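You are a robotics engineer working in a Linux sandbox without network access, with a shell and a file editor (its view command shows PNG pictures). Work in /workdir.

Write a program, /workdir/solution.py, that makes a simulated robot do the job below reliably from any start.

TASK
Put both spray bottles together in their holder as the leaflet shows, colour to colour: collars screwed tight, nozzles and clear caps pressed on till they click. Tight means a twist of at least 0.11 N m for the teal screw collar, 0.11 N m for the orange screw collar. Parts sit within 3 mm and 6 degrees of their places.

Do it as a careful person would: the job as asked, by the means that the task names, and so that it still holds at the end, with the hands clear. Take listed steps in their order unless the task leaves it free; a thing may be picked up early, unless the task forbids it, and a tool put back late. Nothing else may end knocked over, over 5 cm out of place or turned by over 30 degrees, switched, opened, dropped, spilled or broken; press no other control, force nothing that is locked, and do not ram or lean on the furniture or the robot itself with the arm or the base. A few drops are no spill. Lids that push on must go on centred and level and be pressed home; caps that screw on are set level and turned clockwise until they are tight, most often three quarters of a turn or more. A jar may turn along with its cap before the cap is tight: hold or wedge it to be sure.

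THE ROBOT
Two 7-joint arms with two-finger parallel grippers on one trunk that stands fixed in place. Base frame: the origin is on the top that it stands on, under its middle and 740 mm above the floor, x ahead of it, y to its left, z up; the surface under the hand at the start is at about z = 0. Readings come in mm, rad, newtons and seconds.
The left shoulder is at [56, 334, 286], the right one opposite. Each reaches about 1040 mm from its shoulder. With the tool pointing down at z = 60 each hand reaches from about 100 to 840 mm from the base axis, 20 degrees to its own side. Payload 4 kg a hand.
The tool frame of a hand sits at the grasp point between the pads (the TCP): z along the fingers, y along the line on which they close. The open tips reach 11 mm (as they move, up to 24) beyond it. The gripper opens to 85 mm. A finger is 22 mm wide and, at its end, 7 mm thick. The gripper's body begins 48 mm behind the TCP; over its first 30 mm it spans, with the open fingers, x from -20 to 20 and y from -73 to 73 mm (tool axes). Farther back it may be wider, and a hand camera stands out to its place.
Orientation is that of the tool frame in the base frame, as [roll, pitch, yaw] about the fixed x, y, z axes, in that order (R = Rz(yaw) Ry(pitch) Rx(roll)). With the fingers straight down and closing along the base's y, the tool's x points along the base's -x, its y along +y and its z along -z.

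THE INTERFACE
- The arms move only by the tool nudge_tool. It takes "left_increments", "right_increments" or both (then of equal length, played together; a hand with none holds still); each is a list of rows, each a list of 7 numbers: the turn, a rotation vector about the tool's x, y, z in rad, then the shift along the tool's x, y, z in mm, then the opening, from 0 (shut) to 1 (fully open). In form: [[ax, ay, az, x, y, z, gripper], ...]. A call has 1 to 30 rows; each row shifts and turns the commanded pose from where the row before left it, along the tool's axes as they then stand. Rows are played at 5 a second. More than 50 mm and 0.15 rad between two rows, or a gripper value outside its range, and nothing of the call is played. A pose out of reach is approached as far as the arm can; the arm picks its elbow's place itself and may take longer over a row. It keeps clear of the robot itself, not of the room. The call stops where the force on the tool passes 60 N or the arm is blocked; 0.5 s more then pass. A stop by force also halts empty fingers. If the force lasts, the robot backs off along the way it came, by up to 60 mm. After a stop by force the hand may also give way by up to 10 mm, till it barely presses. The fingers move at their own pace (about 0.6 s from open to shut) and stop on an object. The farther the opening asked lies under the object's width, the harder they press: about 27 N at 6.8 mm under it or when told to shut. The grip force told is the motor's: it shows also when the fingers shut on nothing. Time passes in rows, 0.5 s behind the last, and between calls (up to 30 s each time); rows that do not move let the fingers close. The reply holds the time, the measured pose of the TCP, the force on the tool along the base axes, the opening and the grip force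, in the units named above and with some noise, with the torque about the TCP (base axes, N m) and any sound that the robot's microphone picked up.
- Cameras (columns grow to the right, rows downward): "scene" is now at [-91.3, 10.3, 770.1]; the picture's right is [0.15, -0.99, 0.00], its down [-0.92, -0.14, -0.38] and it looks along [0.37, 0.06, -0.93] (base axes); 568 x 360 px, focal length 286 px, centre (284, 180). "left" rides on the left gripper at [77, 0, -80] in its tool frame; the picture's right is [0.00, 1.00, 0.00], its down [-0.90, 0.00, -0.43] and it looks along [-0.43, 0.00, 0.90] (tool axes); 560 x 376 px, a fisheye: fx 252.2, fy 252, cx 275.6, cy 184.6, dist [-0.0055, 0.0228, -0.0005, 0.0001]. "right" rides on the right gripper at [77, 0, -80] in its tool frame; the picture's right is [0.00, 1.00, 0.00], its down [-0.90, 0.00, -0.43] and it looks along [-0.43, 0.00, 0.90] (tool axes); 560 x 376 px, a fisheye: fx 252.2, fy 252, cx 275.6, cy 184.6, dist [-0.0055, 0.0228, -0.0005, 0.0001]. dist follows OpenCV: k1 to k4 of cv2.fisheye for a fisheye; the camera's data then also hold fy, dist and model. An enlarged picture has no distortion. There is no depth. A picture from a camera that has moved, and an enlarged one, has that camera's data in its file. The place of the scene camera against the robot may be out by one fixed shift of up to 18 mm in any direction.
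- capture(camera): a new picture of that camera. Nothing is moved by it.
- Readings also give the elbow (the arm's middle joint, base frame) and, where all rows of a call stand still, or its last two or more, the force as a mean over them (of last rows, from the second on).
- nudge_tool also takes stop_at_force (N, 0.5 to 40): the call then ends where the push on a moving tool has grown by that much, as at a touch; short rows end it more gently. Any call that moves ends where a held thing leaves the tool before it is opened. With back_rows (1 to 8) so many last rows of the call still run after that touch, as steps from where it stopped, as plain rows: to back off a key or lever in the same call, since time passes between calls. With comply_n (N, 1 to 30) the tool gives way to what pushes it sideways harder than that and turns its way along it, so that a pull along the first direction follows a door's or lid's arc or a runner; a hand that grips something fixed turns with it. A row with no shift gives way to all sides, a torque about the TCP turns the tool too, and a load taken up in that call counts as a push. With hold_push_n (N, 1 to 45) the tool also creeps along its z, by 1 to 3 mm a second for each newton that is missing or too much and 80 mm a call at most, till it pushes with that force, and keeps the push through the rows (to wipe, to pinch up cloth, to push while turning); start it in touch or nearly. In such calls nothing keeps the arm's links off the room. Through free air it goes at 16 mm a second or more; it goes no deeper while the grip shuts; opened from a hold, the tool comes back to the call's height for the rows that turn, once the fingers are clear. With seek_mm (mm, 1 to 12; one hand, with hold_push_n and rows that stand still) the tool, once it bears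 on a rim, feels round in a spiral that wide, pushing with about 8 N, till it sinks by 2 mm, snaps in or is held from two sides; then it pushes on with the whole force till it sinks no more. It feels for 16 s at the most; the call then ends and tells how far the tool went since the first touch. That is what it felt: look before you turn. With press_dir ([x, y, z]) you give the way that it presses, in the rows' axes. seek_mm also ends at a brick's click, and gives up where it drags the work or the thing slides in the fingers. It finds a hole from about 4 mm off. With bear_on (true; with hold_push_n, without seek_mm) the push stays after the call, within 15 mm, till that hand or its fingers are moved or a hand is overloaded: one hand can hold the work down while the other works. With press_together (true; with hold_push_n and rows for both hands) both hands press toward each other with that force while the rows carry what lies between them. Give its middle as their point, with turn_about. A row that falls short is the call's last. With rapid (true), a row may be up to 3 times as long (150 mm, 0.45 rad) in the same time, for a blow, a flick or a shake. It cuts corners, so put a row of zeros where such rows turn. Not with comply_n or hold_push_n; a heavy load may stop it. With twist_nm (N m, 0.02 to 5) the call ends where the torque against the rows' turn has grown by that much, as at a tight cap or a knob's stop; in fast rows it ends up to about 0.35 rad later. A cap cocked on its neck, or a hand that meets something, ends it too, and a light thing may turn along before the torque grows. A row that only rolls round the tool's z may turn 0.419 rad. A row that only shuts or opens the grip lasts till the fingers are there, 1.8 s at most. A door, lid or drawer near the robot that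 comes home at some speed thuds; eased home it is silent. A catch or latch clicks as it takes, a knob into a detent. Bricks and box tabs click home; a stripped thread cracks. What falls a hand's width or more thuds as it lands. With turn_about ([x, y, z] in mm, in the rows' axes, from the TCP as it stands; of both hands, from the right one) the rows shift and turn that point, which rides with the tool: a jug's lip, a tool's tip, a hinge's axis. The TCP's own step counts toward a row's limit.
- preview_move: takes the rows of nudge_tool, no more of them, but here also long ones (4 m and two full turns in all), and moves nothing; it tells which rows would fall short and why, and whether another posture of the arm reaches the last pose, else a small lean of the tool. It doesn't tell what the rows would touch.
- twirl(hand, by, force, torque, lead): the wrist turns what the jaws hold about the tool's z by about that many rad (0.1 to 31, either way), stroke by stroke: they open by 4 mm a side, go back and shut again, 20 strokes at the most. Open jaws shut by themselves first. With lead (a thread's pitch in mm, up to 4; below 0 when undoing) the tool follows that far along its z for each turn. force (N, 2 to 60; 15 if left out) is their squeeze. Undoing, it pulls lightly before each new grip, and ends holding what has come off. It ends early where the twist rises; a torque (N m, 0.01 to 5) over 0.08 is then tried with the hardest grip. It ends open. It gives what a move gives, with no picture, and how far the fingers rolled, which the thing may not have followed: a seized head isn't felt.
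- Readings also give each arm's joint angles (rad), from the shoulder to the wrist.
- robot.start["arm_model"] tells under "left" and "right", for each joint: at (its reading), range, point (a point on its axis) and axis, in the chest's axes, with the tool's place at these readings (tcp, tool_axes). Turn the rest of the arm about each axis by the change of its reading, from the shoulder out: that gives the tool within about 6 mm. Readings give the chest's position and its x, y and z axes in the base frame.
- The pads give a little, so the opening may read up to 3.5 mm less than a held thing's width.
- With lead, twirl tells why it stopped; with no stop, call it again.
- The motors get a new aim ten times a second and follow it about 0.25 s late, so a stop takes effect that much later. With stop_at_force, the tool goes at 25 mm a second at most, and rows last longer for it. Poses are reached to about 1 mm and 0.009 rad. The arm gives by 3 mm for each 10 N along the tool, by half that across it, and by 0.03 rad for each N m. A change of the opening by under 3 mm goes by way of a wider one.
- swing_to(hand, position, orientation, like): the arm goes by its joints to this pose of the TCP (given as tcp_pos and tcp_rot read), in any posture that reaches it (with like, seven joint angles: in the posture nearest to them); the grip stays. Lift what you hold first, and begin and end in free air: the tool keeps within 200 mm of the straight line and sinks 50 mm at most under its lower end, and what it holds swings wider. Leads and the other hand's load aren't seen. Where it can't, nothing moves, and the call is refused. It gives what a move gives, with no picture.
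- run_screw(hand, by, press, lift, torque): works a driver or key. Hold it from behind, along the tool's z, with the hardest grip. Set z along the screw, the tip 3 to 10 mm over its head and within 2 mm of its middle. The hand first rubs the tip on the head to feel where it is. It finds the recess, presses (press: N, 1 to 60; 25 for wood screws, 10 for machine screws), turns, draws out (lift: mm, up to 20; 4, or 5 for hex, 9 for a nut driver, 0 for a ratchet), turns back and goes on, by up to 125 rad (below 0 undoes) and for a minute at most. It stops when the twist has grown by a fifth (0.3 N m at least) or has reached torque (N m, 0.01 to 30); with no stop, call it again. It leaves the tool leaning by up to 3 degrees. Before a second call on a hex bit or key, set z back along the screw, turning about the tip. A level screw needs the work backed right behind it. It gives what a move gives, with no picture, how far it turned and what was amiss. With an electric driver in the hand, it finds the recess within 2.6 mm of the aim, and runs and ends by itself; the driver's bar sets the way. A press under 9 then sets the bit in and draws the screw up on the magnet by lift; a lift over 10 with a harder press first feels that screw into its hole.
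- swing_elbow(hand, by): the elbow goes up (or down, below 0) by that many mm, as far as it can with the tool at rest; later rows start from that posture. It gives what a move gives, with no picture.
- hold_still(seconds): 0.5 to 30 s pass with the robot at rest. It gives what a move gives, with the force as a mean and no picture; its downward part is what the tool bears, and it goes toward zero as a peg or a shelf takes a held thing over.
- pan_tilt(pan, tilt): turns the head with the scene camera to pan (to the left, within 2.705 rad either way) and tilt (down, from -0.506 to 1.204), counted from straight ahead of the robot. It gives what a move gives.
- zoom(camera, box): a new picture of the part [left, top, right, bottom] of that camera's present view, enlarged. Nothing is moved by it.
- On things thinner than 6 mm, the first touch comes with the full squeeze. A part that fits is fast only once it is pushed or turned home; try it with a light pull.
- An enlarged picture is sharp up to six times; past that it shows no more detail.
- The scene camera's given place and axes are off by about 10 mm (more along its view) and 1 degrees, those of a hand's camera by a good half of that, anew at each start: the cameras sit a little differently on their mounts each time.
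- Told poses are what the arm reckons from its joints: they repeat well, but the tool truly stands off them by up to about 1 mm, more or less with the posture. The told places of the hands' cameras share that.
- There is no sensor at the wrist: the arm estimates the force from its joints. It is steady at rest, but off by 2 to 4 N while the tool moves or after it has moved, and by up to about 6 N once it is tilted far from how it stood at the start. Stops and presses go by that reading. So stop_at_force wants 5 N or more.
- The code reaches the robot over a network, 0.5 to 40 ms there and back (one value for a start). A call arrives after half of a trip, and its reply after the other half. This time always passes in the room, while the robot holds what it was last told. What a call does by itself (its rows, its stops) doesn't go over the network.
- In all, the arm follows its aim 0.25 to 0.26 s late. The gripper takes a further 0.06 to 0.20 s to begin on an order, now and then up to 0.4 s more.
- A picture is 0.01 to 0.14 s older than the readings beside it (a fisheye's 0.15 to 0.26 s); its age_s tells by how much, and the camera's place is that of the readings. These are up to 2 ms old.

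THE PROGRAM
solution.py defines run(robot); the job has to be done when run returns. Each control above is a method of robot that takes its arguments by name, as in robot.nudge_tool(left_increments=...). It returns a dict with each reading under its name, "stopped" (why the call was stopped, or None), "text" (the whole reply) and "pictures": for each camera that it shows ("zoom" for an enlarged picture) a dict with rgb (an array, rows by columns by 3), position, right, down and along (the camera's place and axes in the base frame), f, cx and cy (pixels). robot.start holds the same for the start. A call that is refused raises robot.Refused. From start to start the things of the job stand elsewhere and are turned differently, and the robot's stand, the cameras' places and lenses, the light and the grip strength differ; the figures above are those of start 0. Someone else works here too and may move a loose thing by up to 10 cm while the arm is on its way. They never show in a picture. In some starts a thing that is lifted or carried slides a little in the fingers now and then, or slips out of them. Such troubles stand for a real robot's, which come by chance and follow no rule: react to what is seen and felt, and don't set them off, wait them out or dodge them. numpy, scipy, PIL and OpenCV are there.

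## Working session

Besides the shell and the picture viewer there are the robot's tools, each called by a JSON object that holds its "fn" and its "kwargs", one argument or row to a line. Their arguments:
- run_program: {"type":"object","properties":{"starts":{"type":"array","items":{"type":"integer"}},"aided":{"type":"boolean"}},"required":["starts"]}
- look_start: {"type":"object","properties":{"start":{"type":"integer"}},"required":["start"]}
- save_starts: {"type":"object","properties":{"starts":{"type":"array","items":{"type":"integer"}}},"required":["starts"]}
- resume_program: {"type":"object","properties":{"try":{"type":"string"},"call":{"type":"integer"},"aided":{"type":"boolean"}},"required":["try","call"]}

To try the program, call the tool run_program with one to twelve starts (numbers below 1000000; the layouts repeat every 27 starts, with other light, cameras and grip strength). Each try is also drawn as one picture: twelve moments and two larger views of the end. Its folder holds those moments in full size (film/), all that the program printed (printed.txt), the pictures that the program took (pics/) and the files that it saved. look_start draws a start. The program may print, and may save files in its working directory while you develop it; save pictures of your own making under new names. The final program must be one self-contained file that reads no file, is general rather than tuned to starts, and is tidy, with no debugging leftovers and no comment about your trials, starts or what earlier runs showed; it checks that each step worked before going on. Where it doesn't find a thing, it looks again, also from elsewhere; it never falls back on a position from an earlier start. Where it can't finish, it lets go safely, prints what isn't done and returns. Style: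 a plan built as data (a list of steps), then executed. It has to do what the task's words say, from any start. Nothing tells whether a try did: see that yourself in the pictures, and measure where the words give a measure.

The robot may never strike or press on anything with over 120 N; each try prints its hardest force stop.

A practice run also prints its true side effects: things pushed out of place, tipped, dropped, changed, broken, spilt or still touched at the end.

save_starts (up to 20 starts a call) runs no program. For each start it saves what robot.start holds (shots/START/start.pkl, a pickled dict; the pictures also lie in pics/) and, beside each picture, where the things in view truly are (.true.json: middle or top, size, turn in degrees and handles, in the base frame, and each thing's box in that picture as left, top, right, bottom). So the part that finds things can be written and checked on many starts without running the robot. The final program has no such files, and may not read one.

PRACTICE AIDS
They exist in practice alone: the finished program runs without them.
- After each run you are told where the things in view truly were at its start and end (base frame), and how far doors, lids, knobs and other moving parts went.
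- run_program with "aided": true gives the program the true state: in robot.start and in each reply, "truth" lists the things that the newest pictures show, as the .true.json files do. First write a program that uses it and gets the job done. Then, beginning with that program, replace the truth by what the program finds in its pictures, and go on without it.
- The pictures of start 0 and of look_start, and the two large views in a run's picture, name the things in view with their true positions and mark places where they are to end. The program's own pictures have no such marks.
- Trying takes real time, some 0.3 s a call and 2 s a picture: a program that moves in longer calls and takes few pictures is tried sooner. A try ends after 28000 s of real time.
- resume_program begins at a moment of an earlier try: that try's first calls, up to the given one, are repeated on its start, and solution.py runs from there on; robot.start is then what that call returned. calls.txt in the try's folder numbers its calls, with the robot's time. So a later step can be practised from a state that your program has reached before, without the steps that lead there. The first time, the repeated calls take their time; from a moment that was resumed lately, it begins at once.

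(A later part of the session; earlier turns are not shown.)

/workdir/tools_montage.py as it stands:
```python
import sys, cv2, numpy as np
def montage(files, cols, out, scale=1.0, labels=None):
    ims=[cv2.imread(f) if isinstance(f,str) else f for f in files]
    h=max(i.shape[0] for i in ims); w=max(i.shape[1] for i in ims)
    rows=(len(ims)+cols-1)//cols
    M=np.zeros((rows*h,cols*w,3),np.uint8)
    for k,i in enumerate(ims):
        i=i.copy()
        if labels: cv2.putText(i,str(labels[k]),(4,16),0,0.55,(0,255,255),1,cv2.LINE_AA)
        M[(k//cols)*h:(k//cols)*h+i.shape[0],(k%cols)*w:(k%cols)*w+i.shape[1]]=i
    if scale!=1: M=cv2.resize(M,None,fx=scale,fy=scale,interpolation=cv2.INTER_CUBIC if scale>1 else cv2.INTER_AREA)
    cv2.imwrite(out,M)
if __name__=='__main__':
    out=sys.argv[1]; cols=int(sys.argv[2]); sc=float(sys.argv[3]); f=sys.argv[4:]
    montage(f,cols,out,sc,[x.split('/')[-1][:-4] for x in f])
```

View /workdir/tmp/a.png

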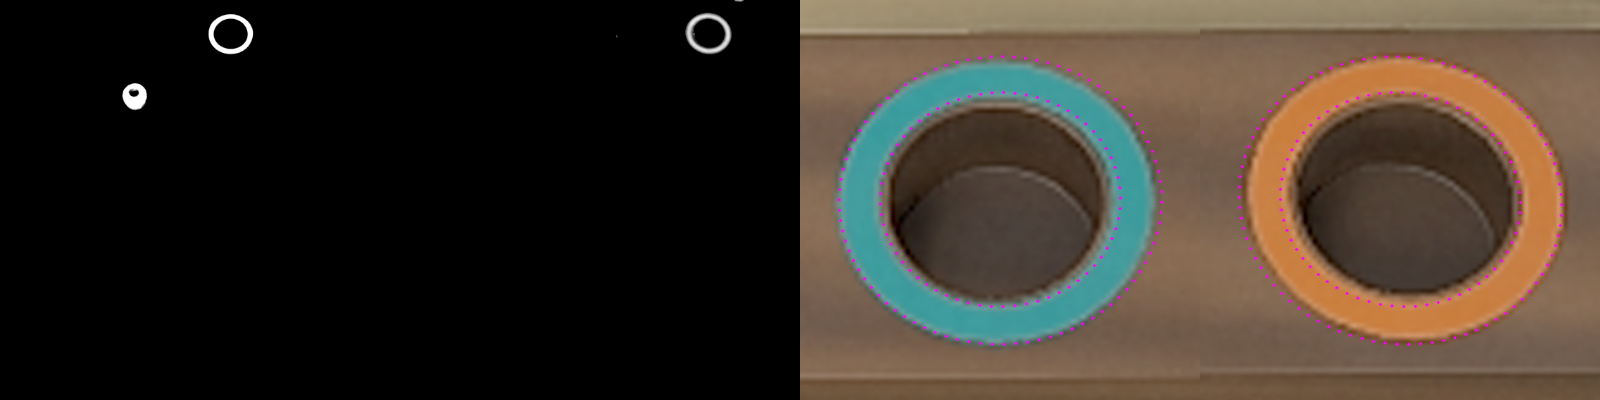

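```bash
cd /workdir; ls; wc -l src/*; cat src/a_head.py src/b_shapes.py
```

```text
dev
last.sh
pics
runs
shots
solution.py
src
start0
tmp
tools_montage.py
tools_truth.py
   44 src/a_head.py
   88 src/b_shapes.py
  227 src/c_vision.py
  109 src/d_scene.py
  115 src/e_arm.py
  583 total
"""Puts two spray bottles together in their holder. Lengths are in mm, in the base frame."""
from dataclasses import dataclass, field

import cv2
import numpy as np
from scipy.optimize import least_squares
from scipy.spatial.transform import Rotation

UP = np.array([0.0, 0.0, 1.0])


def unit(v):
    return v / np.maximum(np.linalg.norm(v, axis=-1, keepdims=True), 1e-9)


def turn(rotation_vector):
    return Rotation.from_rotvec(rotation_vector).as_matrix()


def heading(degrees):
    return np.array([np.cos(np.radians(degrees)), np.sin(np.radians(degrees)), 0.0])


def angle(a, b):
    return np.degrees(np.arccos(np.clip(unit(a) @ unit(b), -1, 1)))


def gap(a, b):
    """Distance between two points as seen from above."""
    return np.linalg.norm((np.asarray(a)[..., :2] - np.asarray(b)[..., :2]), axis=-1)


@dataclass
class Pose:
    """Where a round part is: its middle, and its axis from foot to top."""
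    middle: np.ndarray
    axis: np.ndarray
    score: float = 0.0

    @property
    def tilt(self):
        return angle(self.axis, UP)


# ---------------------------------------------------------------- the parts

class Shape:
    """A solid of revolution: its section and its sharp rims, as (radius, height over the foot)."""

    def __init__(self, section, rims, clear=False):
        self.section = np.array(section, float)
        self.radius, self.height = self.section.max(0)
        self.rims = np.array(rims, float)
        self.clear = clear
        self.spacing = (self.radius + self.height / 4) / 14
        solid = np.zeros((int(self.height * 10) + 20, int(self.radius * 10) + 10), np.uint8)
        cv2.fillPoly(solid, [np.round(self.section * 10 + [0, 10]).astype(np.int32)], 1)
        self.solid = cv2.erode(solid, np.ones((5, 5), np.uint8)) > 0

    def drop(self, axis):
        """How far its lowest point lies under its middle."""
        flat = np.sqrt(max(1 - axis[2] ** 2, 0))
        return (self.section[:, 0] * flat - (self.section[:, 1] - self.height / 2) * axis[2]).max()

    def hidden(self, points, eye):
        """Which points the solid itself hides from the eye (both in its own axes)."""
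        steps = 0.5 + np.linspace(0, 1, 40) ** 2 * np.hypot(self.height, 2 * self.radius)
        along = points[:, None] + unit(eye - points)[:, None] * steps[:, None]
        rows = np.clip(along[..., 2] * 10 + 10.5, 0, self.solid.shape[0] - 1).astype(int)
        columns = np.minimum(np.hypot(along[..., 0], along[..., 1]) * 10 + 0.5, self.solid.shape[1] - 1)
        return self.solid[rows, columns.astype(int)].any(1)

    def edges(self, pose, eye):
        """Points on the rims and on the outline that the eye sees, and the edges' directions there."""
        foot = pose.middle - pose.axis * self.height / 2
        high = (eye - foot) @ pose.axis
        out = eye - foot - high * pose.axis + 1e-6
        wide = np.linalg.norm(out)
        axes = np.array([out / wide, np.cross(pose.axis, out / wide), pose.axis])
        sides = np.diff(self.section, axis=0)
        points, ways, ids = [], [], []
        for k, (r, z) in enumerate(np.r_[self.rims, self.section[1:-1]]):
            a = np.linspace(0, 2 * np.pi, max(12, int(2 * np.pi * r / self.spacing)), endpoint=False)
            if k >= len(self.rims):  # a soft corner shows only where it is the outline
                if r == 0 or (self.rims == (r, z)).all(1).any():
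                    continue
                facing = [dz * (wide * np.cos(a) - r) > dr * (high - z) for dr, dz in sides[k - len(self.rims):][:2]]
                a = a[facing[0] != facing[1]]
            points.append(np.c_[r * np.cos(a), r * np.sin(a), np.full_like(a, z)])
            ways.append(np.c_[-np.sin(a), np.cos(a), np.zeros_like(a)]); ids += [k] * len(a)
        for k, ((r, z), (dr, dz)) in enumerate(zip(self.section, sides)):
            cosine = (r + dr / dz * (high - z)) / wide if dz > 0 else 1
            if abs(cosine) < 0.98:
                sine = np.sqrt(1 - cosine ** 2)
                count = int(np.ceil(dz * max(wide / np.hypot(wide, high), 0.3) / self.spacing))
                for outward in np.array([[cosine, sine, 0], [cosine, -sine, 0]]):
                    way = outward * dr + UP * dz
                    points.append(outward * r + UP * z + way * (np.arange(count)[:, None] + 0.5) / count)
                    ways.append(np.tile(unit(way), (count, 1))); ids += [100 + k] * count
        points, ways = np.concatenate(points), np.concatenate(ways)
        seen = np.ones(len(points), bool) if self.clear else ~self.hidden(points, np.array([wide, 0, high]))
        self.ids = np.array(ids)[seen]
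        return foot + points[seen] @ axes, ways[seen] @ axes


BOTTLE = Shape([(0, 0), (15.5, 0), (17, 1.3), (17, 76), (15.8, 81.8), (12.5, 85), (9.2, 86), (9.2, 98), (6.8, 98),
                (6.8, 84), (0, 84)], [(17.1, 35), (17.1, 62.5), (9.2, 98), (6.8, 98)])
PUMP = Shape([(0, 0), (1.25, 0), (1.25, 55), (4.75, 63), (4.75, 88), (9, 88), (9, 90), (6, 90), (6, 101),
              (5.2, 102), (1.9, 102), (1.9, 110), (0, 110)], [(6, 101), (1.9, 110)])
PUMP_TOP = Shape([(0, 0), (9, 0), (9, 2), (6, 2), (6, 13), (5.2, 14), (1.9, 14), (1.9, 22), (0, 22)],
                 [(6, 13), (1.9, 22)])
COLLAR = Shape([(10, 0), (13.8, 0), (13.9, 15), (12.8, 16), (9.4, 16), (9.4, 22), (6.7, 22), (6.7, 14), (10, 14)],
               [(10, 0), (13.9, 15), (9.4, 22), (6.7, 22)])
NOZZLE = Shape([(2.6, 0), (7.4, 0), (7.4, 12), (6.5, 13), (0, 13), (0, 7), (2.6, 7)],
               [(2.6, 0), (7.4, 0), (7.4, 12), (6.5, 13)])
CAP = Shape([(0, 26.7), (9.8, 26.7), (9.8, 0), (12.4, 0), (12.4, 27.6), (11, 30), (0, 30)],
            [(9.8, 0), (12.4, 0), (11, 30)], clear=True)
RING = Shape([(19.35, 0), (26, 0)], [(19.35, 0), (26, 0)], clear=True)


@dataclass(frozen=True)
class Kind:
    name: str
    shape: Shape
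    tint: str


KINDS = [Kind("teal bottle", BOTTLE, "teal"), Kind("orange bottle", BOTTLE, "orange"),
         Kind("teal collar", COLLAR, "teal"), Kind("orange collar", COLLAR, "orange"),
         Kind("cap", CAP, "pale"), Kind("nozzle", NOZZLE, "dark")]
```

```bash
cd /workdir; cat src/c_vision.py
```

```text
# ---------------------------------------------------------------- pictures

class View:
    """An enlarged picture with its camera; mount is that camera's shift and turn from its told place."""

    def __init__(self, picture, mount=np.zeros(6)):
        self.rgb = picture["rgb"]
        self.told = np.array(picture["position"]), np.array([picture[k] for k in ("right", "down", "along")]).T
        self.f = picture["f"]
        self.centre = np.array([picture["cx"], picture["cy"]]) - 0.5
        self.size = np.array(self.rgb.shape[1::-1])
        self.blurred, self.tints = {}, {}
        self.remount(mount)

    def remount(self, mount):
        eye, axes = self.told
        self.eye, self.axes = eye + axes @ mount[:3], axes @ turn(mount[3:])

    def project(self, points):
        seen = (points - self.eye) @ self.axes
        return self.centre + self.f * seen[..., :2] / np.maximum(seen[..., 2:], 1)

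    def on_level(self, pixels, z):
        """The points at height z that these pixels show."""
        flat = (pixels - self.centre) / self.f
        rays = flat @ self.axes[:, :2].T + self.axes[:, 2]
        return self.eye + rays * (z - self.eye[2]) / rays[..., 2:]

    def scale(self, point):
        """Pixels for each mm at that point."""
        return self.f / max((point - self.eye) @ self.axes[:, 2], 1)

    def shows(self, pixels, margin=0):
        return ((pixels >= margin) & (pixels <= self.size - 1 - margin)).all(-1)

    def tones(self, blur):
        """The blurred picture on a log scale, so that an edge counts the same in light and shade."""
        blur = round(max(blur, 0.7) * 3) / 3
        if blur not in self.blurred:
            self.blurred[blur] = cv2.GaussianBlur(np.log(self.rgb.astype(np.float32) + 25), (0, 0), blur)
        return self.blurred[blur]

    def tint(self, name):
        """How much each pixel has that tint, from 0 to 1. Dark and pale count against the surroundings."""
        if name not in self.tints:
            red, green, blue = cv2.split(cv2.GaussianBlur(self.rgb.astype(np.float32), (0, 0), 1) + 4)
            if name == "teal":
                share = (np.minimum(green, 1.2 * blue) - red) / green * 4 - 1
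            elif name == "orange":
                share = np.minimum(0.66 - green / red, 0.5 - blue / red) * 7
            else:
                level = blue if name == "pale" else np.maximum(red, blue)
                shrink = 1 / max(self.scale(self.on_level(self.size / 2, 0)), 1)
                small = cv2.resize(level.clip(0, 255).astype(np.uint8), None, fx=shrink, fy=shrink)
                around = cv2.resize(cv2.medianBlur(small, 71 if name == "pale" else 45), tuple(self.size)) + 1.0
                if name == "pale":
                    grey = (np.minimum(red, blue) / np.maximum(red, blue) - 0.55) * 6
                    share = np.minimum((level / around - 1.05) * 5, grey)
                else:
                    share = np.minimum((0.88 - level / around) * 3.5, 2 - np.abs(red - blue) / around * 6)
            self.tints[name] = share.clip(0, 1).astype(np.float32)
        return self.tints[name]

    def cover(self, shape, pose, grow=0.0):
        """The pixels that a part covers, with so many mm round it."""
        hull = cv2.convexHull(self.project(shape.edges(pose, self.eye)[0]).astype(np.int32))
        mask = cv2.fillConvexPoly(np.zeros(self.rgb.shape[:2], np.uint8), hull, 1)
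        return cv2.polylines(mask, [hull], True, 1, int(2 * grow * self.scale(pose.middle)) + 1) > 0

    def trace(self, shape, pose, keep=None):
        """The part's edges in this picture: points, their pixels and the normals there."""
        points, ways = shape.edges(pose, self.eye)
        pixels = self.project(points)
        normals = unit(self.project(points + 0.1 * ways) - pixels)[:, ::-1] * [1, -1]
        use = self.shows(pixels, 3) & (True if keep is None else keep(points))
        shape.ids = shape.ids[use]
        return points[use], pixels[use], normals[use]

    def probe(self, pixels, normals, reach):
        """Seeks an edge within reach of each pixel along its normal: how far off it is, and how sure (0 to 1)."""
        step = max(reach / 8, 0.6)
        offsets = np.arange(-12, 13) * step
        tones = self.tones(step)
        lines = [(pixels + normals[:, ::-1] * [side, -side])[:, None] + normals[:, None] * offsets[:, None]
                 for side in (-2 * step, 2 * step)]
        left, right = (cv2.remap(tones, line.astype(np.float32), None, cv2.INTER_LINEAR,
                                 borderMode=cv2.BORDER_REPLICATE) for line in lines)
        mean = (left + right) / 2
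        across = np.linalg.norm(mean[:, 4:] - mean[:, :-4], axis=2)
        clean = np.maximum(across - np.linalg.norm(left - right, axis=2)[:, 2:-2], 0)
        sure = (clean ** 2 / (clean ** 2 + 0.06 ** 2))[:, 1:-1]
        before, at, after = across[:, :-2], across[:, 1:-1], across[:, 2:]
        peak = offsets[3:-3] + step * np.clip((after - before) / np.maximum(4 * at - 2 * (before + after), 1e-6), -1, 1)
        sure = sure * ((at >= before) & (at > after))
        best = np.arange(len(pixels)), (sure * at ** 0.3 * np.exp(-(peak / reach) ** 2)).argmax(1)
        return peak[best], sure[best]


def support(shape, pose, views, keep=None):
    """The share of the part's edges that the pictures show where they should be."""
    found = []
    for view in views:
        _, pixels, normals = view.trace(shape, pose, keep)
        slack = max(0.4 * view.scale(pose.middle), 1.0)
        if len(pixels):
            off, sure = view.probe(pixels, normals, 1.5 * slack)
            found.extend(sure * np.exp(-0.5 * (off / slack) ** 2))
    return np.sum(found) / (len(found) + 10)


def fit(shape, guess, views, play, axes=np.eye(3), reach=2.5, keep=None):
    """Moves a guessed pose till the part's edges lie on those in the pictures.

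    play is how far the guess may be out, along (mm) and about (rad) the given axes."""
    change, pose = np.zeros(6), guess
    for wide in np.r_[np.geomspace(reach, 0.6, 6), 0.6, 0.6]:
        normal, pull = np.diag(1 / np.square(play)), -change / np.square(play)
        for view in views:
            points, pixels, normals = view.trace(shape, pose, keep)
            if not len(points):
                continue
            scale = view.scale(pose.middle)
            reach_px = max(wide * scale, 1.5)
            off, sure = view.probe(pixels, normals, reach_px)
            moves = [np.tile(a, (len(points), 1)) for a in axes.T] + [np.cross(a, points - pose.middle) for a in axes.T]
            slopes = np.array([((view.project(points + 0.01 * m) - pixels) * normals).sum(1) * 100 for m in moves])
            weights = sure / (1 + (2 * off / reach_px) ** 2) ** 2 / reach_px ** 2
            normal += slopes * weights @ slopes.T
            pull += slopes @ (weights * off)
        change += np.linalg.solve(normal, pull)
        pose = Pose(guess.middle + axes @ change[:3], turn(axes @ change[3:]) @ guess.axis)
    pose.score = support(shape, pose, views, keep)
    return pose


def slide(shape, guesses, view, reach, keep=None):
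    """Shifts each guess level, by up to reach, to where its edges match the picture best. The best come first."""
    middle = guesses[0].middle
    scale = view.scale(middle)
    step = max(1.0, shape.spacing * 0.7 * scale)
    far = int(reach * scale / step) + 1
    half = far + int((np.hypot(shape.height / 2, shape.radius) * 1.4 + gap([g.middle for g in guesses], middle).max())
                     * scale / step) + 3
    corner = view.project(middle) - half * step
    patch = cv2.warpAffine(view.tones(step * 0.7), np.c_[np.eye(2) * step, corner], (2 * half + 1,) * 2,
                           flags=cv2.INTER_LINEAR | cv2.WARP_INVERSE_MAP, borderMode=cv2.BORDER_REPLICATE)
    down, right = np.gradient(patch, axis=(0, 1))
    slopes = np.array([np.linalg.norm(right * np.cos(a) + down * np.sin(a), axis=2) for a in np.arange(8) * np.pi / 8])
    clean = np.maximum(slopes - np.roll(slopes, 4, axis=0), 0)
    maps = clean / (clean + 0.06)
    moved = []
    for guess in guesses:
        _, pixels, normals = view.trace(shape, guess, keep)
        bins = np.round(np.arctan2(normals[:, 1], normals[:, 0]) * 8 / np.pi).astype(int) % 8
        total = np.zeros((2 * far + 1,) * 2)
        for k, (u, v) in zip(bins, np.clip(np.round((pixels - corner) / step).astype(int), far, 2 * half - far)):
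            total += maps[k, v - far:v + far + 1, u - far:u + far + 1]
        shift = (np.array(np.unravel_index(total.argmax(), total.shape))[::-1] - far) * step
        moved.append(Pose(view.on_level(view.project(guess.middle) + shift, guess.middle[2]), guess.axis,
                          total.max() / (len(bins) + 10)))
    return sorted(moved, key=lambda pose: -pose.score)


def spots(view, kind):
    """The pixels where a patch of the kind's tint and size stands out, the clearest first."""
    size = kind.shape.radius * view.scale(view.on_level(view.size / 2, 0))
    shrink = min(4 / size, 1)
    tint = cv2.resize(view.tint(kind.tint), None, fx=shrink, fy=shrink, interpolation=cv2.INTER_AREA)
    size *= shrink
    stands_out = cv2.GaussianBlur(tint, (0, 0), 0.7 * size) - cv2.GaussianBlur(tint, (0, 0), 2 * size)
    rows, columns = np.nonzero((stands_out == cv2.dilate(stands_out, np.ones((7, 7)))) & (stands_out > 0.12))
    order = np.argsort(-stands_out[rows, columns])
    return (np.c_[columns, rows][order] + 0.5) / shrink


def contrast(kind, pose, view):
    """How much more of the kind's tint lies inside its outline than just outside."""
    inside = view.cover(kind.shape, pose)
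    outside = view.cover(kind.shape, pose, 5) & ~view.cover(kind.shape, pose, 1)
    tint = view.tint(kind.tint)
    return tint[inside].sum() / (inside.sum() + 1) - tint[outside].sum() / (outside.sum() + 1)


def lies(kind, view, pixel, ground):
    """The likeliest ways in which a part of that kind may stand or lie at this pixel, the best first."""
    shape = kind.shape
    long = shape.height > 4 * shape.radius
    axes = [UP, -UP] + [heading(a) for a in np.arange(0, 360, 7.5 if long else 15)]
    if not long:
        axes += [unit(UP + 0.45 * heading(a)) for a in range(0, 360, 45)]
    guesses = []
    for axis in axes:
        floor = ground(view.on_level(pixel, 5 + shape.drop(axis)))
        guesses.append(Pose(view.on_level(pixel, floor + shape.drop(axis)), axis))
    slid = slide(shape, guesses, view, 4 + 0.35 * shape.height)
    tried = slid[:3] + [pose for pose in slid[3:] if abs(pose.axis[2]) == 1]
    tried += [Pose(slid[0].middle, -slid[0].axis)]
    poses = [fit(shape, pose, [view], [3, 3, 1.5, 0.1, 0.1, 0.1], reach=1.5 * shape.spacing + 1) for pose in tried]
    return sorted(poses, key=lambda pose: -pose.score)


def ring_edges(view, guess, reach):
    """Finds a ring of the holder near a guess: its pose, the pixels on its edges and their radii."""
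    guess = slide(RING, [Pose(guess, UP)], view, reach)[0]
    ring = fit(RING, guess, [view], [3, 3, 6, 0.02, 0.02, 0.02])
    points, pixels, normals = view.trace(RING, ring)
    radii = np.linalg.norm(points - ring.middle, axis=1)
    off, sure = view.probe(pixels, normals, max(0.6 * view.scale(guess.middle), 1.5))
    good = (sure > 0.6) & (np.abs(off) < max(0.4 * view.scale(guess.middle), 1))
    ring = Pose(view.on_level(view.project(ring.middle), guess.middle[2]), UP, ring.score)
    return ring, (pixels + normals * off[:, None])[good], radii[good]


def calibrate(sightings, rings, ring_play):
    """The camera's mount, and the places of the rings, that explain all sightings (view, ring, pixels, radii)."""
    def misses(values):
        found = [values[:3] / 12, values[3:6] / 0.015, values[6:] / ring_play]
        for view, k, pixels, radii in sightings:
            view.remount(values[:6])
            found.append((gap(view.on_level(pixels, HOLDER_TOP), rings[k][:2] + values[6 + 2 * k:][:2]) - radii) / 1.5)
        return np.concatenate(found)

    solved = least_squares(misses, np.zeros(10), x_scale=[1] * 3 + [0.003] * 3 + [1] * 4)
    miss = 1.5 * misses(solved.x)[10:].std()
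    return solved.x[:6], rings + np.c_[solved.x[6:].reshape(2, 2), [0, 0]], miss
```

```bash
cd /workdir; cat src/d_scene.py src/e_arm.py
```

```text
# ---------------------------------------------------------------- the work place

BOARD_TOP, HOLDER_TOP, STAND_TOP, POCKET_FLOOR = 9.0, 37.0, 101.0, 15.0
COLOURS = ("teal", "orange")


@dataclass(eq=False)
class Thing:
    kind: Kind
    pose: Pose
    merit: float = 1.0


class Scene:
    """The board with its holder and pump stands, placed by the two rings, and what has been seen on it."""

    def __init__(self, rings):
        self.rings = rings
        across = unit(rings[0] - rings[1])
        across = across * np.sign(across[1])
        self.axes = np.array([np.cross(across, UP), across, UP]).T
        self.origin = rings.mean(0) * [1, 1, 0]
        self.stands = [self.point(75, side * 250, STAND_TOP) for side in (1, -1)]
        self.loose = []
        self.built = []

    def point(self, ahead, across, z):
        return self.origin + self.axes @ [ahead, across, z]

    def ground(self, points, margin=0.0):
        """The height of the table, the board or the holder under these points, or within margin of them."""
        ahead, across, _ = np.moveaxis((points - self.origin) @ self.axes, -1, 0)
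        level = np.zeros_like(ahead)
        for middle, deep, wide, top in ((75, 155, 360, BOARD_TOP), (0, 43, 96, 19), (0, 33, 86, HOLDER_TOP)):
            level = np.where((np.abs(ahead - middle) < deep + margin) & (np.abs(across) < wide + margin), top, level)
        return level

    def within(self, points):
        """Which points are in front of the leaflet, off the wall and away from the robot's own columns."""
        ahead, across, z = np.moveaxis((points - self.origin) @ self.axes, -1, 0)
        free = (across > -590) & ((ahead < 240 + 0.2 * z) | (np.abs(across) > 330) | (z > 290))
        for column, radius in (((60, 330), 50), ((60, -330), 50), ((0, 0), 62)):
            free &= gap(points, column) > radius
        return free

    def room(self, points, margin):
        """How high the lowest of these points stays over whatever is under it or within margin of that."""
        level = self.ground(points, margin)
        for stand in self.stands:
            distance = gap(points, stand) - margin
            level = np.maximum(level, np.where(distance < 10, STAND_TOP, np.where(distance < 17, 16, 0)))
        for thing in self.loose + self.built:
            shape, pose = thing.kind.shape, thing.pose
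            lean = np.linalg.norm(pose.axis[:2])
            way = heading(np.degrees(np.arctan2(pose.axis[1], pose.axis[0])))
            along, aside = np.abs((points - pose.middle) @ np.c_[way, np.cross(UP, way)]).T
            beyond = np.maximum(along - shape.height / 2 * lean, 0) / (shape.radius * abs(pose.axis[2]) + margin + 0.01)
            under = np.hypot(beyond, aside / (shape.radius + margin)) < 1
            level = np.maximum(level, under * (pose.middle[2] + shape.drop(-pose.axis)))
        return (points[:, 2] - level).min()

    def scan(self, view, kinds=KINDS):
        """Notes the loose parts that a picture shows. Bigger parts come first and claim their pixels."""
        claimed = np.zeros(view.rgb.shape[:2], bool)
        known = [(RING, Pose(ring, UP)) for ring in self.rings] + [(t.kind.shape, t.pose) for t in self.built]
        for shape, pose in known + [(PUMP_TOP, Pose(stand + 11 * UP, UP)) for stand in self.stands]:
            claimed |= view.cover(shape, pose, 2)
        found = []
        for kind in kinds:
            for pixel in spots(view, kind)[:12]:
                column, row = pixel.astype(int)
                point = view.on_level(pixel, 15)
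                if claimed[row, column] or point[0] < 0 or not self.within(point):
                    continue
                pose = lies(kind, view, pixel, self.ground)[0]
                merit = pose.score * contrast(kind, pose, view)
                if merit > 0.2 and pose.score > 0.4:
                    found.append(Thing(kind, pose, merit))
                    claimed |= view.cover(kind.shape, pose, 1)
        for thing in found:
            self.note(thing)
        return found

    def note(self, thing):
        """Adds a loose part, in place of an earlier sighting of it."""
        self.loose = [other for other in self.loose if other.kind is not thing.kind
                      or gap(other.pose.middle, thing.pose.middle) > 8 + thing.kind.shape.radius] + [thing]


def find_rings(views):
    """The holder's two rings in pictures of the table, as (view, place) for each colour; None if they are not there."""
    found = {colour: [] for colour in COLOURS}
    for colour, candidates in found.items():
        for view in views:
            for pixel in spots(view, Kind("ring", RING, colour))[:6]:
                ring = ring_edges(view, view.on_level(pixel, HOLDER_TOP), 26)[0]
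                if ring.score > 0.45:
                    candidates.append((view, ring))
    pairs = [(a, b) for a in found["teal"] for b in found["orange"] if abs(gap(a[1].middle, b[1].middle) - 90) < 8]
    best = max(pairs, key=lambda pair: pair[0][1].score + pair[1][1].score, default=None)
    return best and [(view, ring.middle) for view, ring in best]


def sight(view, k, place, reach):
    """One ring in one picture, as calibrate takes it; an empty list if it does not show."""
    ring, pixels, radii = ring_edges(view, place, reach)
    return [(view, k, pixels, radii)] if ring.score > 0.45 else []


# ---------------------------------------------------------------- the arms

UPPER_ARM, FOREARM, HAND_LENGTH = 421.0, 314.5, 309.5
FULL_OPENING = 85.0
LENS = np.array([77.0, 0.0, -80.0])
LENS_AXES = np.array([[0, 1, 0], [-0.9024, 0, -0.4309], [-0.4309, 0, 0.9024]]).T


class Trouble(Exception):
    """Something did not go as it should; the step may be tried again."""


def tool_axes(yaw, pitch=0.0):
    """Fingers down, the camera toward the heading yaw; pitch swings the fingers toward the camera's side."""
    return Rotation.from_euler("ZXY", [yaw, 180, pitch], degrees=True).as_matrix()


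class Arm:
    def __init__(self, robot, name, readings):
        self.robot, self.name, self.readings = robot, name, readings
        self.side = 1 if name == "left" else -1
        self.shoulder = np.array([60.0, 330.0 * self.side, 286.0])
        self.mount = np.zeros(6)
        self.aim = self.place()
        self.opening = self.read("width")
        self.sounds = []

    def read(self, what):
        return np.array(self.readings[f"{self.name}_{what}"], float)

    def place(self):
        return self.read("tcp_pos"), Rotation.from_euler("xyz", self.read("tcp_rot")).as_matrix()

    def call(self, control, **arguments):
        reply = getattr(self.robot, control)(**arguments)
        self.readings.update(reply)
        self.sounds += [line for line in reply["text"].splitlines() if line.startswith("heard")]
        return reply

    def outward(self, point):
        """The heading from the shoulder to a point."""
        return np.degrees(np.arctan2(point[1] - self.shoulder[1], point[0] - self.shoulder[0]))

    def posture(self, position, axes):
        """Joint angles for this tool pose with the elbow up, or None where a joint would be near its end."""
        wrist = position - HAND_LENGTH * axes[:, 2] - self.shoulder
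        span = np.linalg.norm(wrist)
        if not 258 < span < 715:
            return None
        bend = np.arccos((span ** 2 - UPPER_ARM ** 2 - FOREARM ** 2) / (2 * UPPER_ARM * FOREARM))
        lean = np.arccos(wrist[2] / span) - np.arcsin(FOREARM * np.sin(bend) / span)
        pan = np.arctan2(wrist[1], wrist[0])
        rest = (turn(UP * pan) @ turn([0, lean + bend, 0])).T @ axes @ turn(UP * np.pi)
        sign = 1 if rest[0, 2] >= 0 else -1
        roll = np.arctan2(sign * rest[1, 2], sign * rest[0, 2])
        nod = sign * np.arccos(np.clip(rest[2, 2], -1, 1))
        spin = np.arctan2(sign * rest[2, 1], -sign * rest[2, 0])
        if abs(nod) > 1.9 or abs(spin) > 2.8 or abs(pan) > 2.0:
            return None
        return np.array([-self.side * pan, lean, 0, bend, self.side * roll, nod, self.side * spin])

    def swing(self, position, axes):
        """Goes by the joints, through free air."""
        posture = self.posture(position, axes)
        if posture is None:
            raise Trouble(f"the {self.name} arm does not reach there")
        try:
            reply = self.call("swing_to", hand=self.name, position=position.tolist(), like=posture.tolist(),
                              orientation=Rotation.from_matrix(axes).as_euler("xyz").tolist())
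        except self.robot.Refused as refusal:
            raise Trouble(f"the {self.name} arm has no way there ({refusal})")
        self.arrive(reply, position, axes)

    def arrive(self, reply, position, axes, may_stop=False):
        short = reply["stopped"] or "out of reach" in reply["text"]
        self.aim = self.place() if short else (position, axes)
        if short and not (may_stop and reply["stopped"]):
            raise Trouble(f"the {self.name} arm fell short ({reply['stopped'] or 'out of reach'})")
        return bool(short)

    def move(self, position=None, axes=None, step=40.0, rest=0, **feel):
        """Goes in a straight line, then rests for so many rows. With a way to feel, tells whether that stopped it."""
        start, first = self.aim
        position = start if position is None else position
        axes = first if axes is None else axes
        spin = Rotation.from_matrix(first.T @ axes).as_rotvec()
        length = np.linalg.norm(position - start)
        only_rolls = length < 1e-6 and np.linalg.norm(spin[:2]) < 1e-6
        count = int(max(length / step, np.linalg.norm(spin) / (0.4 if only_rolls else 0.14))) + 1
        rows = [[*spin / count, *(first @ turn(spin * k / count)).T @ (position - start) / count] for k in range(count)]
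        return self.play(rows + [[0] * 6] * rest, position, axes, **feel)

    def play(self, rows, position, axes, **feel):
        rows = [[float(value) for value in (*row, min(self.opening / FULL_OPENING, 1))] for row in rows]
        for k in range(0, len(rows), 30):
            reply = self.call("nudge_tool", **{f"{self.name}_increments": rows[k:k + 30]}, **feel)
            if self.arrive(reply, position, axes, may_stop=bool(feel)):
                return True
        return False

    def grip(self, opening):
        self.opening = opening
        self.play([[0] * 6], *self.aim)

    def look(self, point, half):
        """An enlarged picture that reaches half mm round a point."""
        position, axes = self.place()
        seen = (axes @ LENS_AXES).T @ (point - position - axes @ LENS)
        pixel = np.array([275.6, 184.6]) + 252 * unit(seen[:2]) * np.arccos(unit(seen)[2])
        reach = 252 * np.arctan(half / np.linalg.norm(seen))
        pixel = np.clip(pixel, reach, np.array([560, 376]) - reach)
        box = np.r_[pixel - reach, pixel + reach].clip(0, [560, 376, 560, 376])
        return View(self.robot.zoom(camera=self.name, box=box.tolist())["pictures"]["zoom"], self.mount)
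```

```bash
cd /workdir; cat dev/t0.py dev/t6.py dev/e8.py; ls dev runs
```

```text
import pickle,sys,time,glob
sys.path.insert(0,'/workdir')
from tools_montage import montage
for f in sorted(glob.glob('/workdir/src/[a-y]_*.py')): exec(compile(open(f).read(),f,'exec'))
np.set_printoptions(precision=2,suppress=True,linewidth=170)
def overlay(view,shape,pose,keep=None,crop=True,size=400,txt=''):
    _,px,n=view.trace(shape,pose,keep); c=view.project(pose.middle); h=max(np.hypot(shape.height/2,shape.radius)*1.15*view.scale(pose.middle),10) if crop else view.size[0]/2
    if crop and len(px): c=(px.min(0)+px.max(0))/2; h=(px.max(0)-px.min(0)).max()*0.62
    if not crop: c=view.size/2
    k=size/2/h; M=np.c_[np.eye(2)*k,size/2-k*c]; im=cv2.warpAffine(view.rgb[:,:,::-1].copy(),M,(size,size),flags=cv2.INTER_CUBIC)
    im=(255*(im/255.)**0.7).astype(np.uint8)
    for p in px@M[:,:2].T+M[:,2]: cv2.circle(im,tuple(int(v) for v in p*16),14,(255,0,255),-1,cv2.LINE_AA,4)
    cv2.putText(im,txt,(3,14),0,0.5,(0,255,255),1,cv2.LINE_AA)
    return im
SH={'bottle':BOTTLE,'tube':PUMP_TOP,'collar':COLLAR,'nozzle':NOZZLE,'cap':CAP}
SH['tube']=PUMP_TOP
def kindof(t):
    n=t['name'].split(); 
    return {'bottle':n[0]+' bottle','collar':n[0]+' collar','cap':'cap','nozzle':'nozzle'}.get(n[-1]) if 'holder' not in t['name'] else None
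def load(st):
    f=glob.glob(f'/workdir/runs/01[46]_start{st}/data.pkl')[0]; d=pickle.load(open(f,'rb'))
    d['H']=np.array([t for t in d['truth0'] if 'holder' in t['name']][0]['centre']); d['H'][2]=37
    from tools_truth import truth
    d['T']=[t for t in truth(st) if kindof(t)]
    return d
exec(open('dev/t0.py').read())
cal={}; bad=[]
for st in map(int,sys.argv[1:]):
    d=load(st); H=d['H']; t0=time.time()
    V=[View(p) for p in d['survey']]; fr=find_rings(V); rings=np.array([p for v,p in fr]); t1=time.time()
    for h in ('left','right'):
        W=[View(r[2]) for r in d['rings'] if r[0]==h and len(r)==3][:6]
        S=[s for v in W for k in (0,1) for s in sight(v,k,rings[k],30)]
        cal[st,h],rr,miss=calibrate(S,rings,50); print(st,h,len(S),cal[st,h]*[1,1,1,57,57,57],(rr-H-[[0,45,0],[0,-45,0]])[:,:2].ravel(),'miss %.2f'%miss)
    t2=time.time()
    m,_,miss=calibrate([s for k,(v,p) in enumerate(fr) for s in sight(v,k,p,5)],rr,0.1); cal[st,'scene']=m; cal[st,'rings']=rr
    sc=Scene(rr)
    for v in V: v.remount(m); sc.scan(v)
    errs=[]
    for t in d['T']:
        c=[x for x in sc.loose if x.kind.name==kindof(t) and gap(x.pose.middle,t['centre'])<25]
        if not c: print('  MISSED',t['name'],t['centre']); continue
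        x=max(c,key=lambda x:x.merit); errs.append('%.0f/%.2f'%(gap(x.pose.middle,t['centre']),x.merit)); sc.loose.remove(x)
    print('  err/merit',*errs,'false',[(x.kind.name,x.pose.middle[:2].round().tolist(),round(float(x.merit),2)) for x in sc.loose],'t %.1f %.1f %.1f'%(t1-t0,t2-t1,time.time()-t2))
pickle.dump(cal,open('tmp/cal.pkl','wb'))
import pickle,time,builtins
LOG=open('log.txt','w')
def print(*a): builtins.print(*a,file=LOG,flush=True)
np.set_printoptions(precision=2,suppress=True,linewidth=170)
def run(robot):
    rd=dict(robot.start); A={h:Arm(robot,h,rd) for h in ('left','right')}; T={}
    zoom=robot.zoom; last={}
    def z(**k):
        r=zoom(**k); last['p']=r['pictures']['zoom']
        for t in r.get('truth',[]): T[(t['name'],tuple(t['centre']))]=t
        return r
    robot.zoom=z
    def sw(a,p,R):
        t=rd['time_s']; t0=time.time(); a.swing(p,R); q=a.posture(p,R)
        print(a.name,'swing',p,'dt %.1f real %.1f'%(rd['time_s']-t,time.time()-t0),'err',a.place()[0]-p,'dq',a.read('joint angles')-q)
    park={'left':(np.array([260,560,400.]),tool_axes(50)),'right':(np.array([330,-350,430.]),tool_axes(0))}
    for h in A: sw(A[h],*park[h])
    robot.pan_tilt(pan=0,tilt=1.13); r=robot.capture(camera='scene'); p=r['pictures']['scene']; sv=View(p)
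    for t in r['truth']+robot.start['truth']: T[(t['name'],tuple(t['centre']))]=t
    data={'survey':[],'rings':[],'parts':[],'scene':p,'settle':[]}
    for x0,x1 in ((50,310),(290,550)):
        for y0,y1 in ((-560,-150),(-170,240),(220,630)):
            uv=sv.project(np.array([[x,y,10.] for x in (x0,x1) for y in (y0,y1)]))
            robot.zoom(camera='scene',box=np.r_[np.maximum(uv.min(0),0),np.minimum(uv.max(0),[568,360])].tolist()); data['survey'].append(last['p'])
    data['truth0']=list(T.values()); H=np.array([t for t in T.values() if 'holder' in t['name']][0]['centre']); H[2]=37
    try:
      for h,a in A.items():
        for i,(dx,z_,rel) in enumerate(((0,320,0),(130,220,0),(0,150,-120),(0,150,0),(0,150,120))):
            P=H+[dx,0,z_-37]; R=tool_axes(a.outward(H)+rel)
            if i==0: sw(a,P,R)
            else: a.move(P,R)
            for k in range(3 if i in(0,1,3) and h=='left' else 1):
                if k or not(i in(0,1,3) and h=='left'): a.move(rest=1)
                a.look(H,85); data['settle'].append((h,i,k,rd['time_s'],a.place()[0]-P,last['p']))
            data['rings'].append((h,a.place(),last['p']))
        a.move(H+[0,0,170])
        for t in sorted(data['truth0'],key=lambda t:t['centre'][1]):
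            if t['name'].split()[-1] not in ('bottle','collar','nozzle','cap'): continue
            c=np.array(t['centre'])
            if (c[1]>0)!=(h=='left'): continue
            d=gap(c,a.shoulder); P=np.r_[c[:2],200]+heading(a.outward(c))*max(0,230-d)
            sw(a,P,tool_axes(a.outward(c))); a.move(rest=1)
            a.look(c,125); w=last['p']; a.look(c,65 if t['size'][2]>90 else 32); n=last['p']
            a.move(P-[0,0,45],tool_axes(a.outward(c)+50),rest=3); a.look(c,65 if t['size'][2]>90 else 28)
            data['parts'].append((t,(h,0,w),(h,0,n),(h,0,last['p']),list(T.values()))); a.move(P)
        sw(a,*park[h])
    except Trouble as e: print('TROUBLE',e)
    data['truth0']=list(T.values())
    pickle.dump(data,open('data.pkl','wb'))
dev:
cal1.py
cal2.py
e1.py
e2.py
e3.py
e4.py
e5.py
e6.py
e7.py
e8.py
kin0.py
lib0.py
t0.py
t1.py
t2.py
t3.py
t4.py
t5.py
t6.py

runs:
003_start0
004_start1
005_start1
006_start1
007_start1
008_start1
009_start1
010_start1
011_start1
012_start1
013_start1
014_start0
014_start10
014_start23
014_start7
016_start13
016_start15
016_start17
016_start25
016_start7
```

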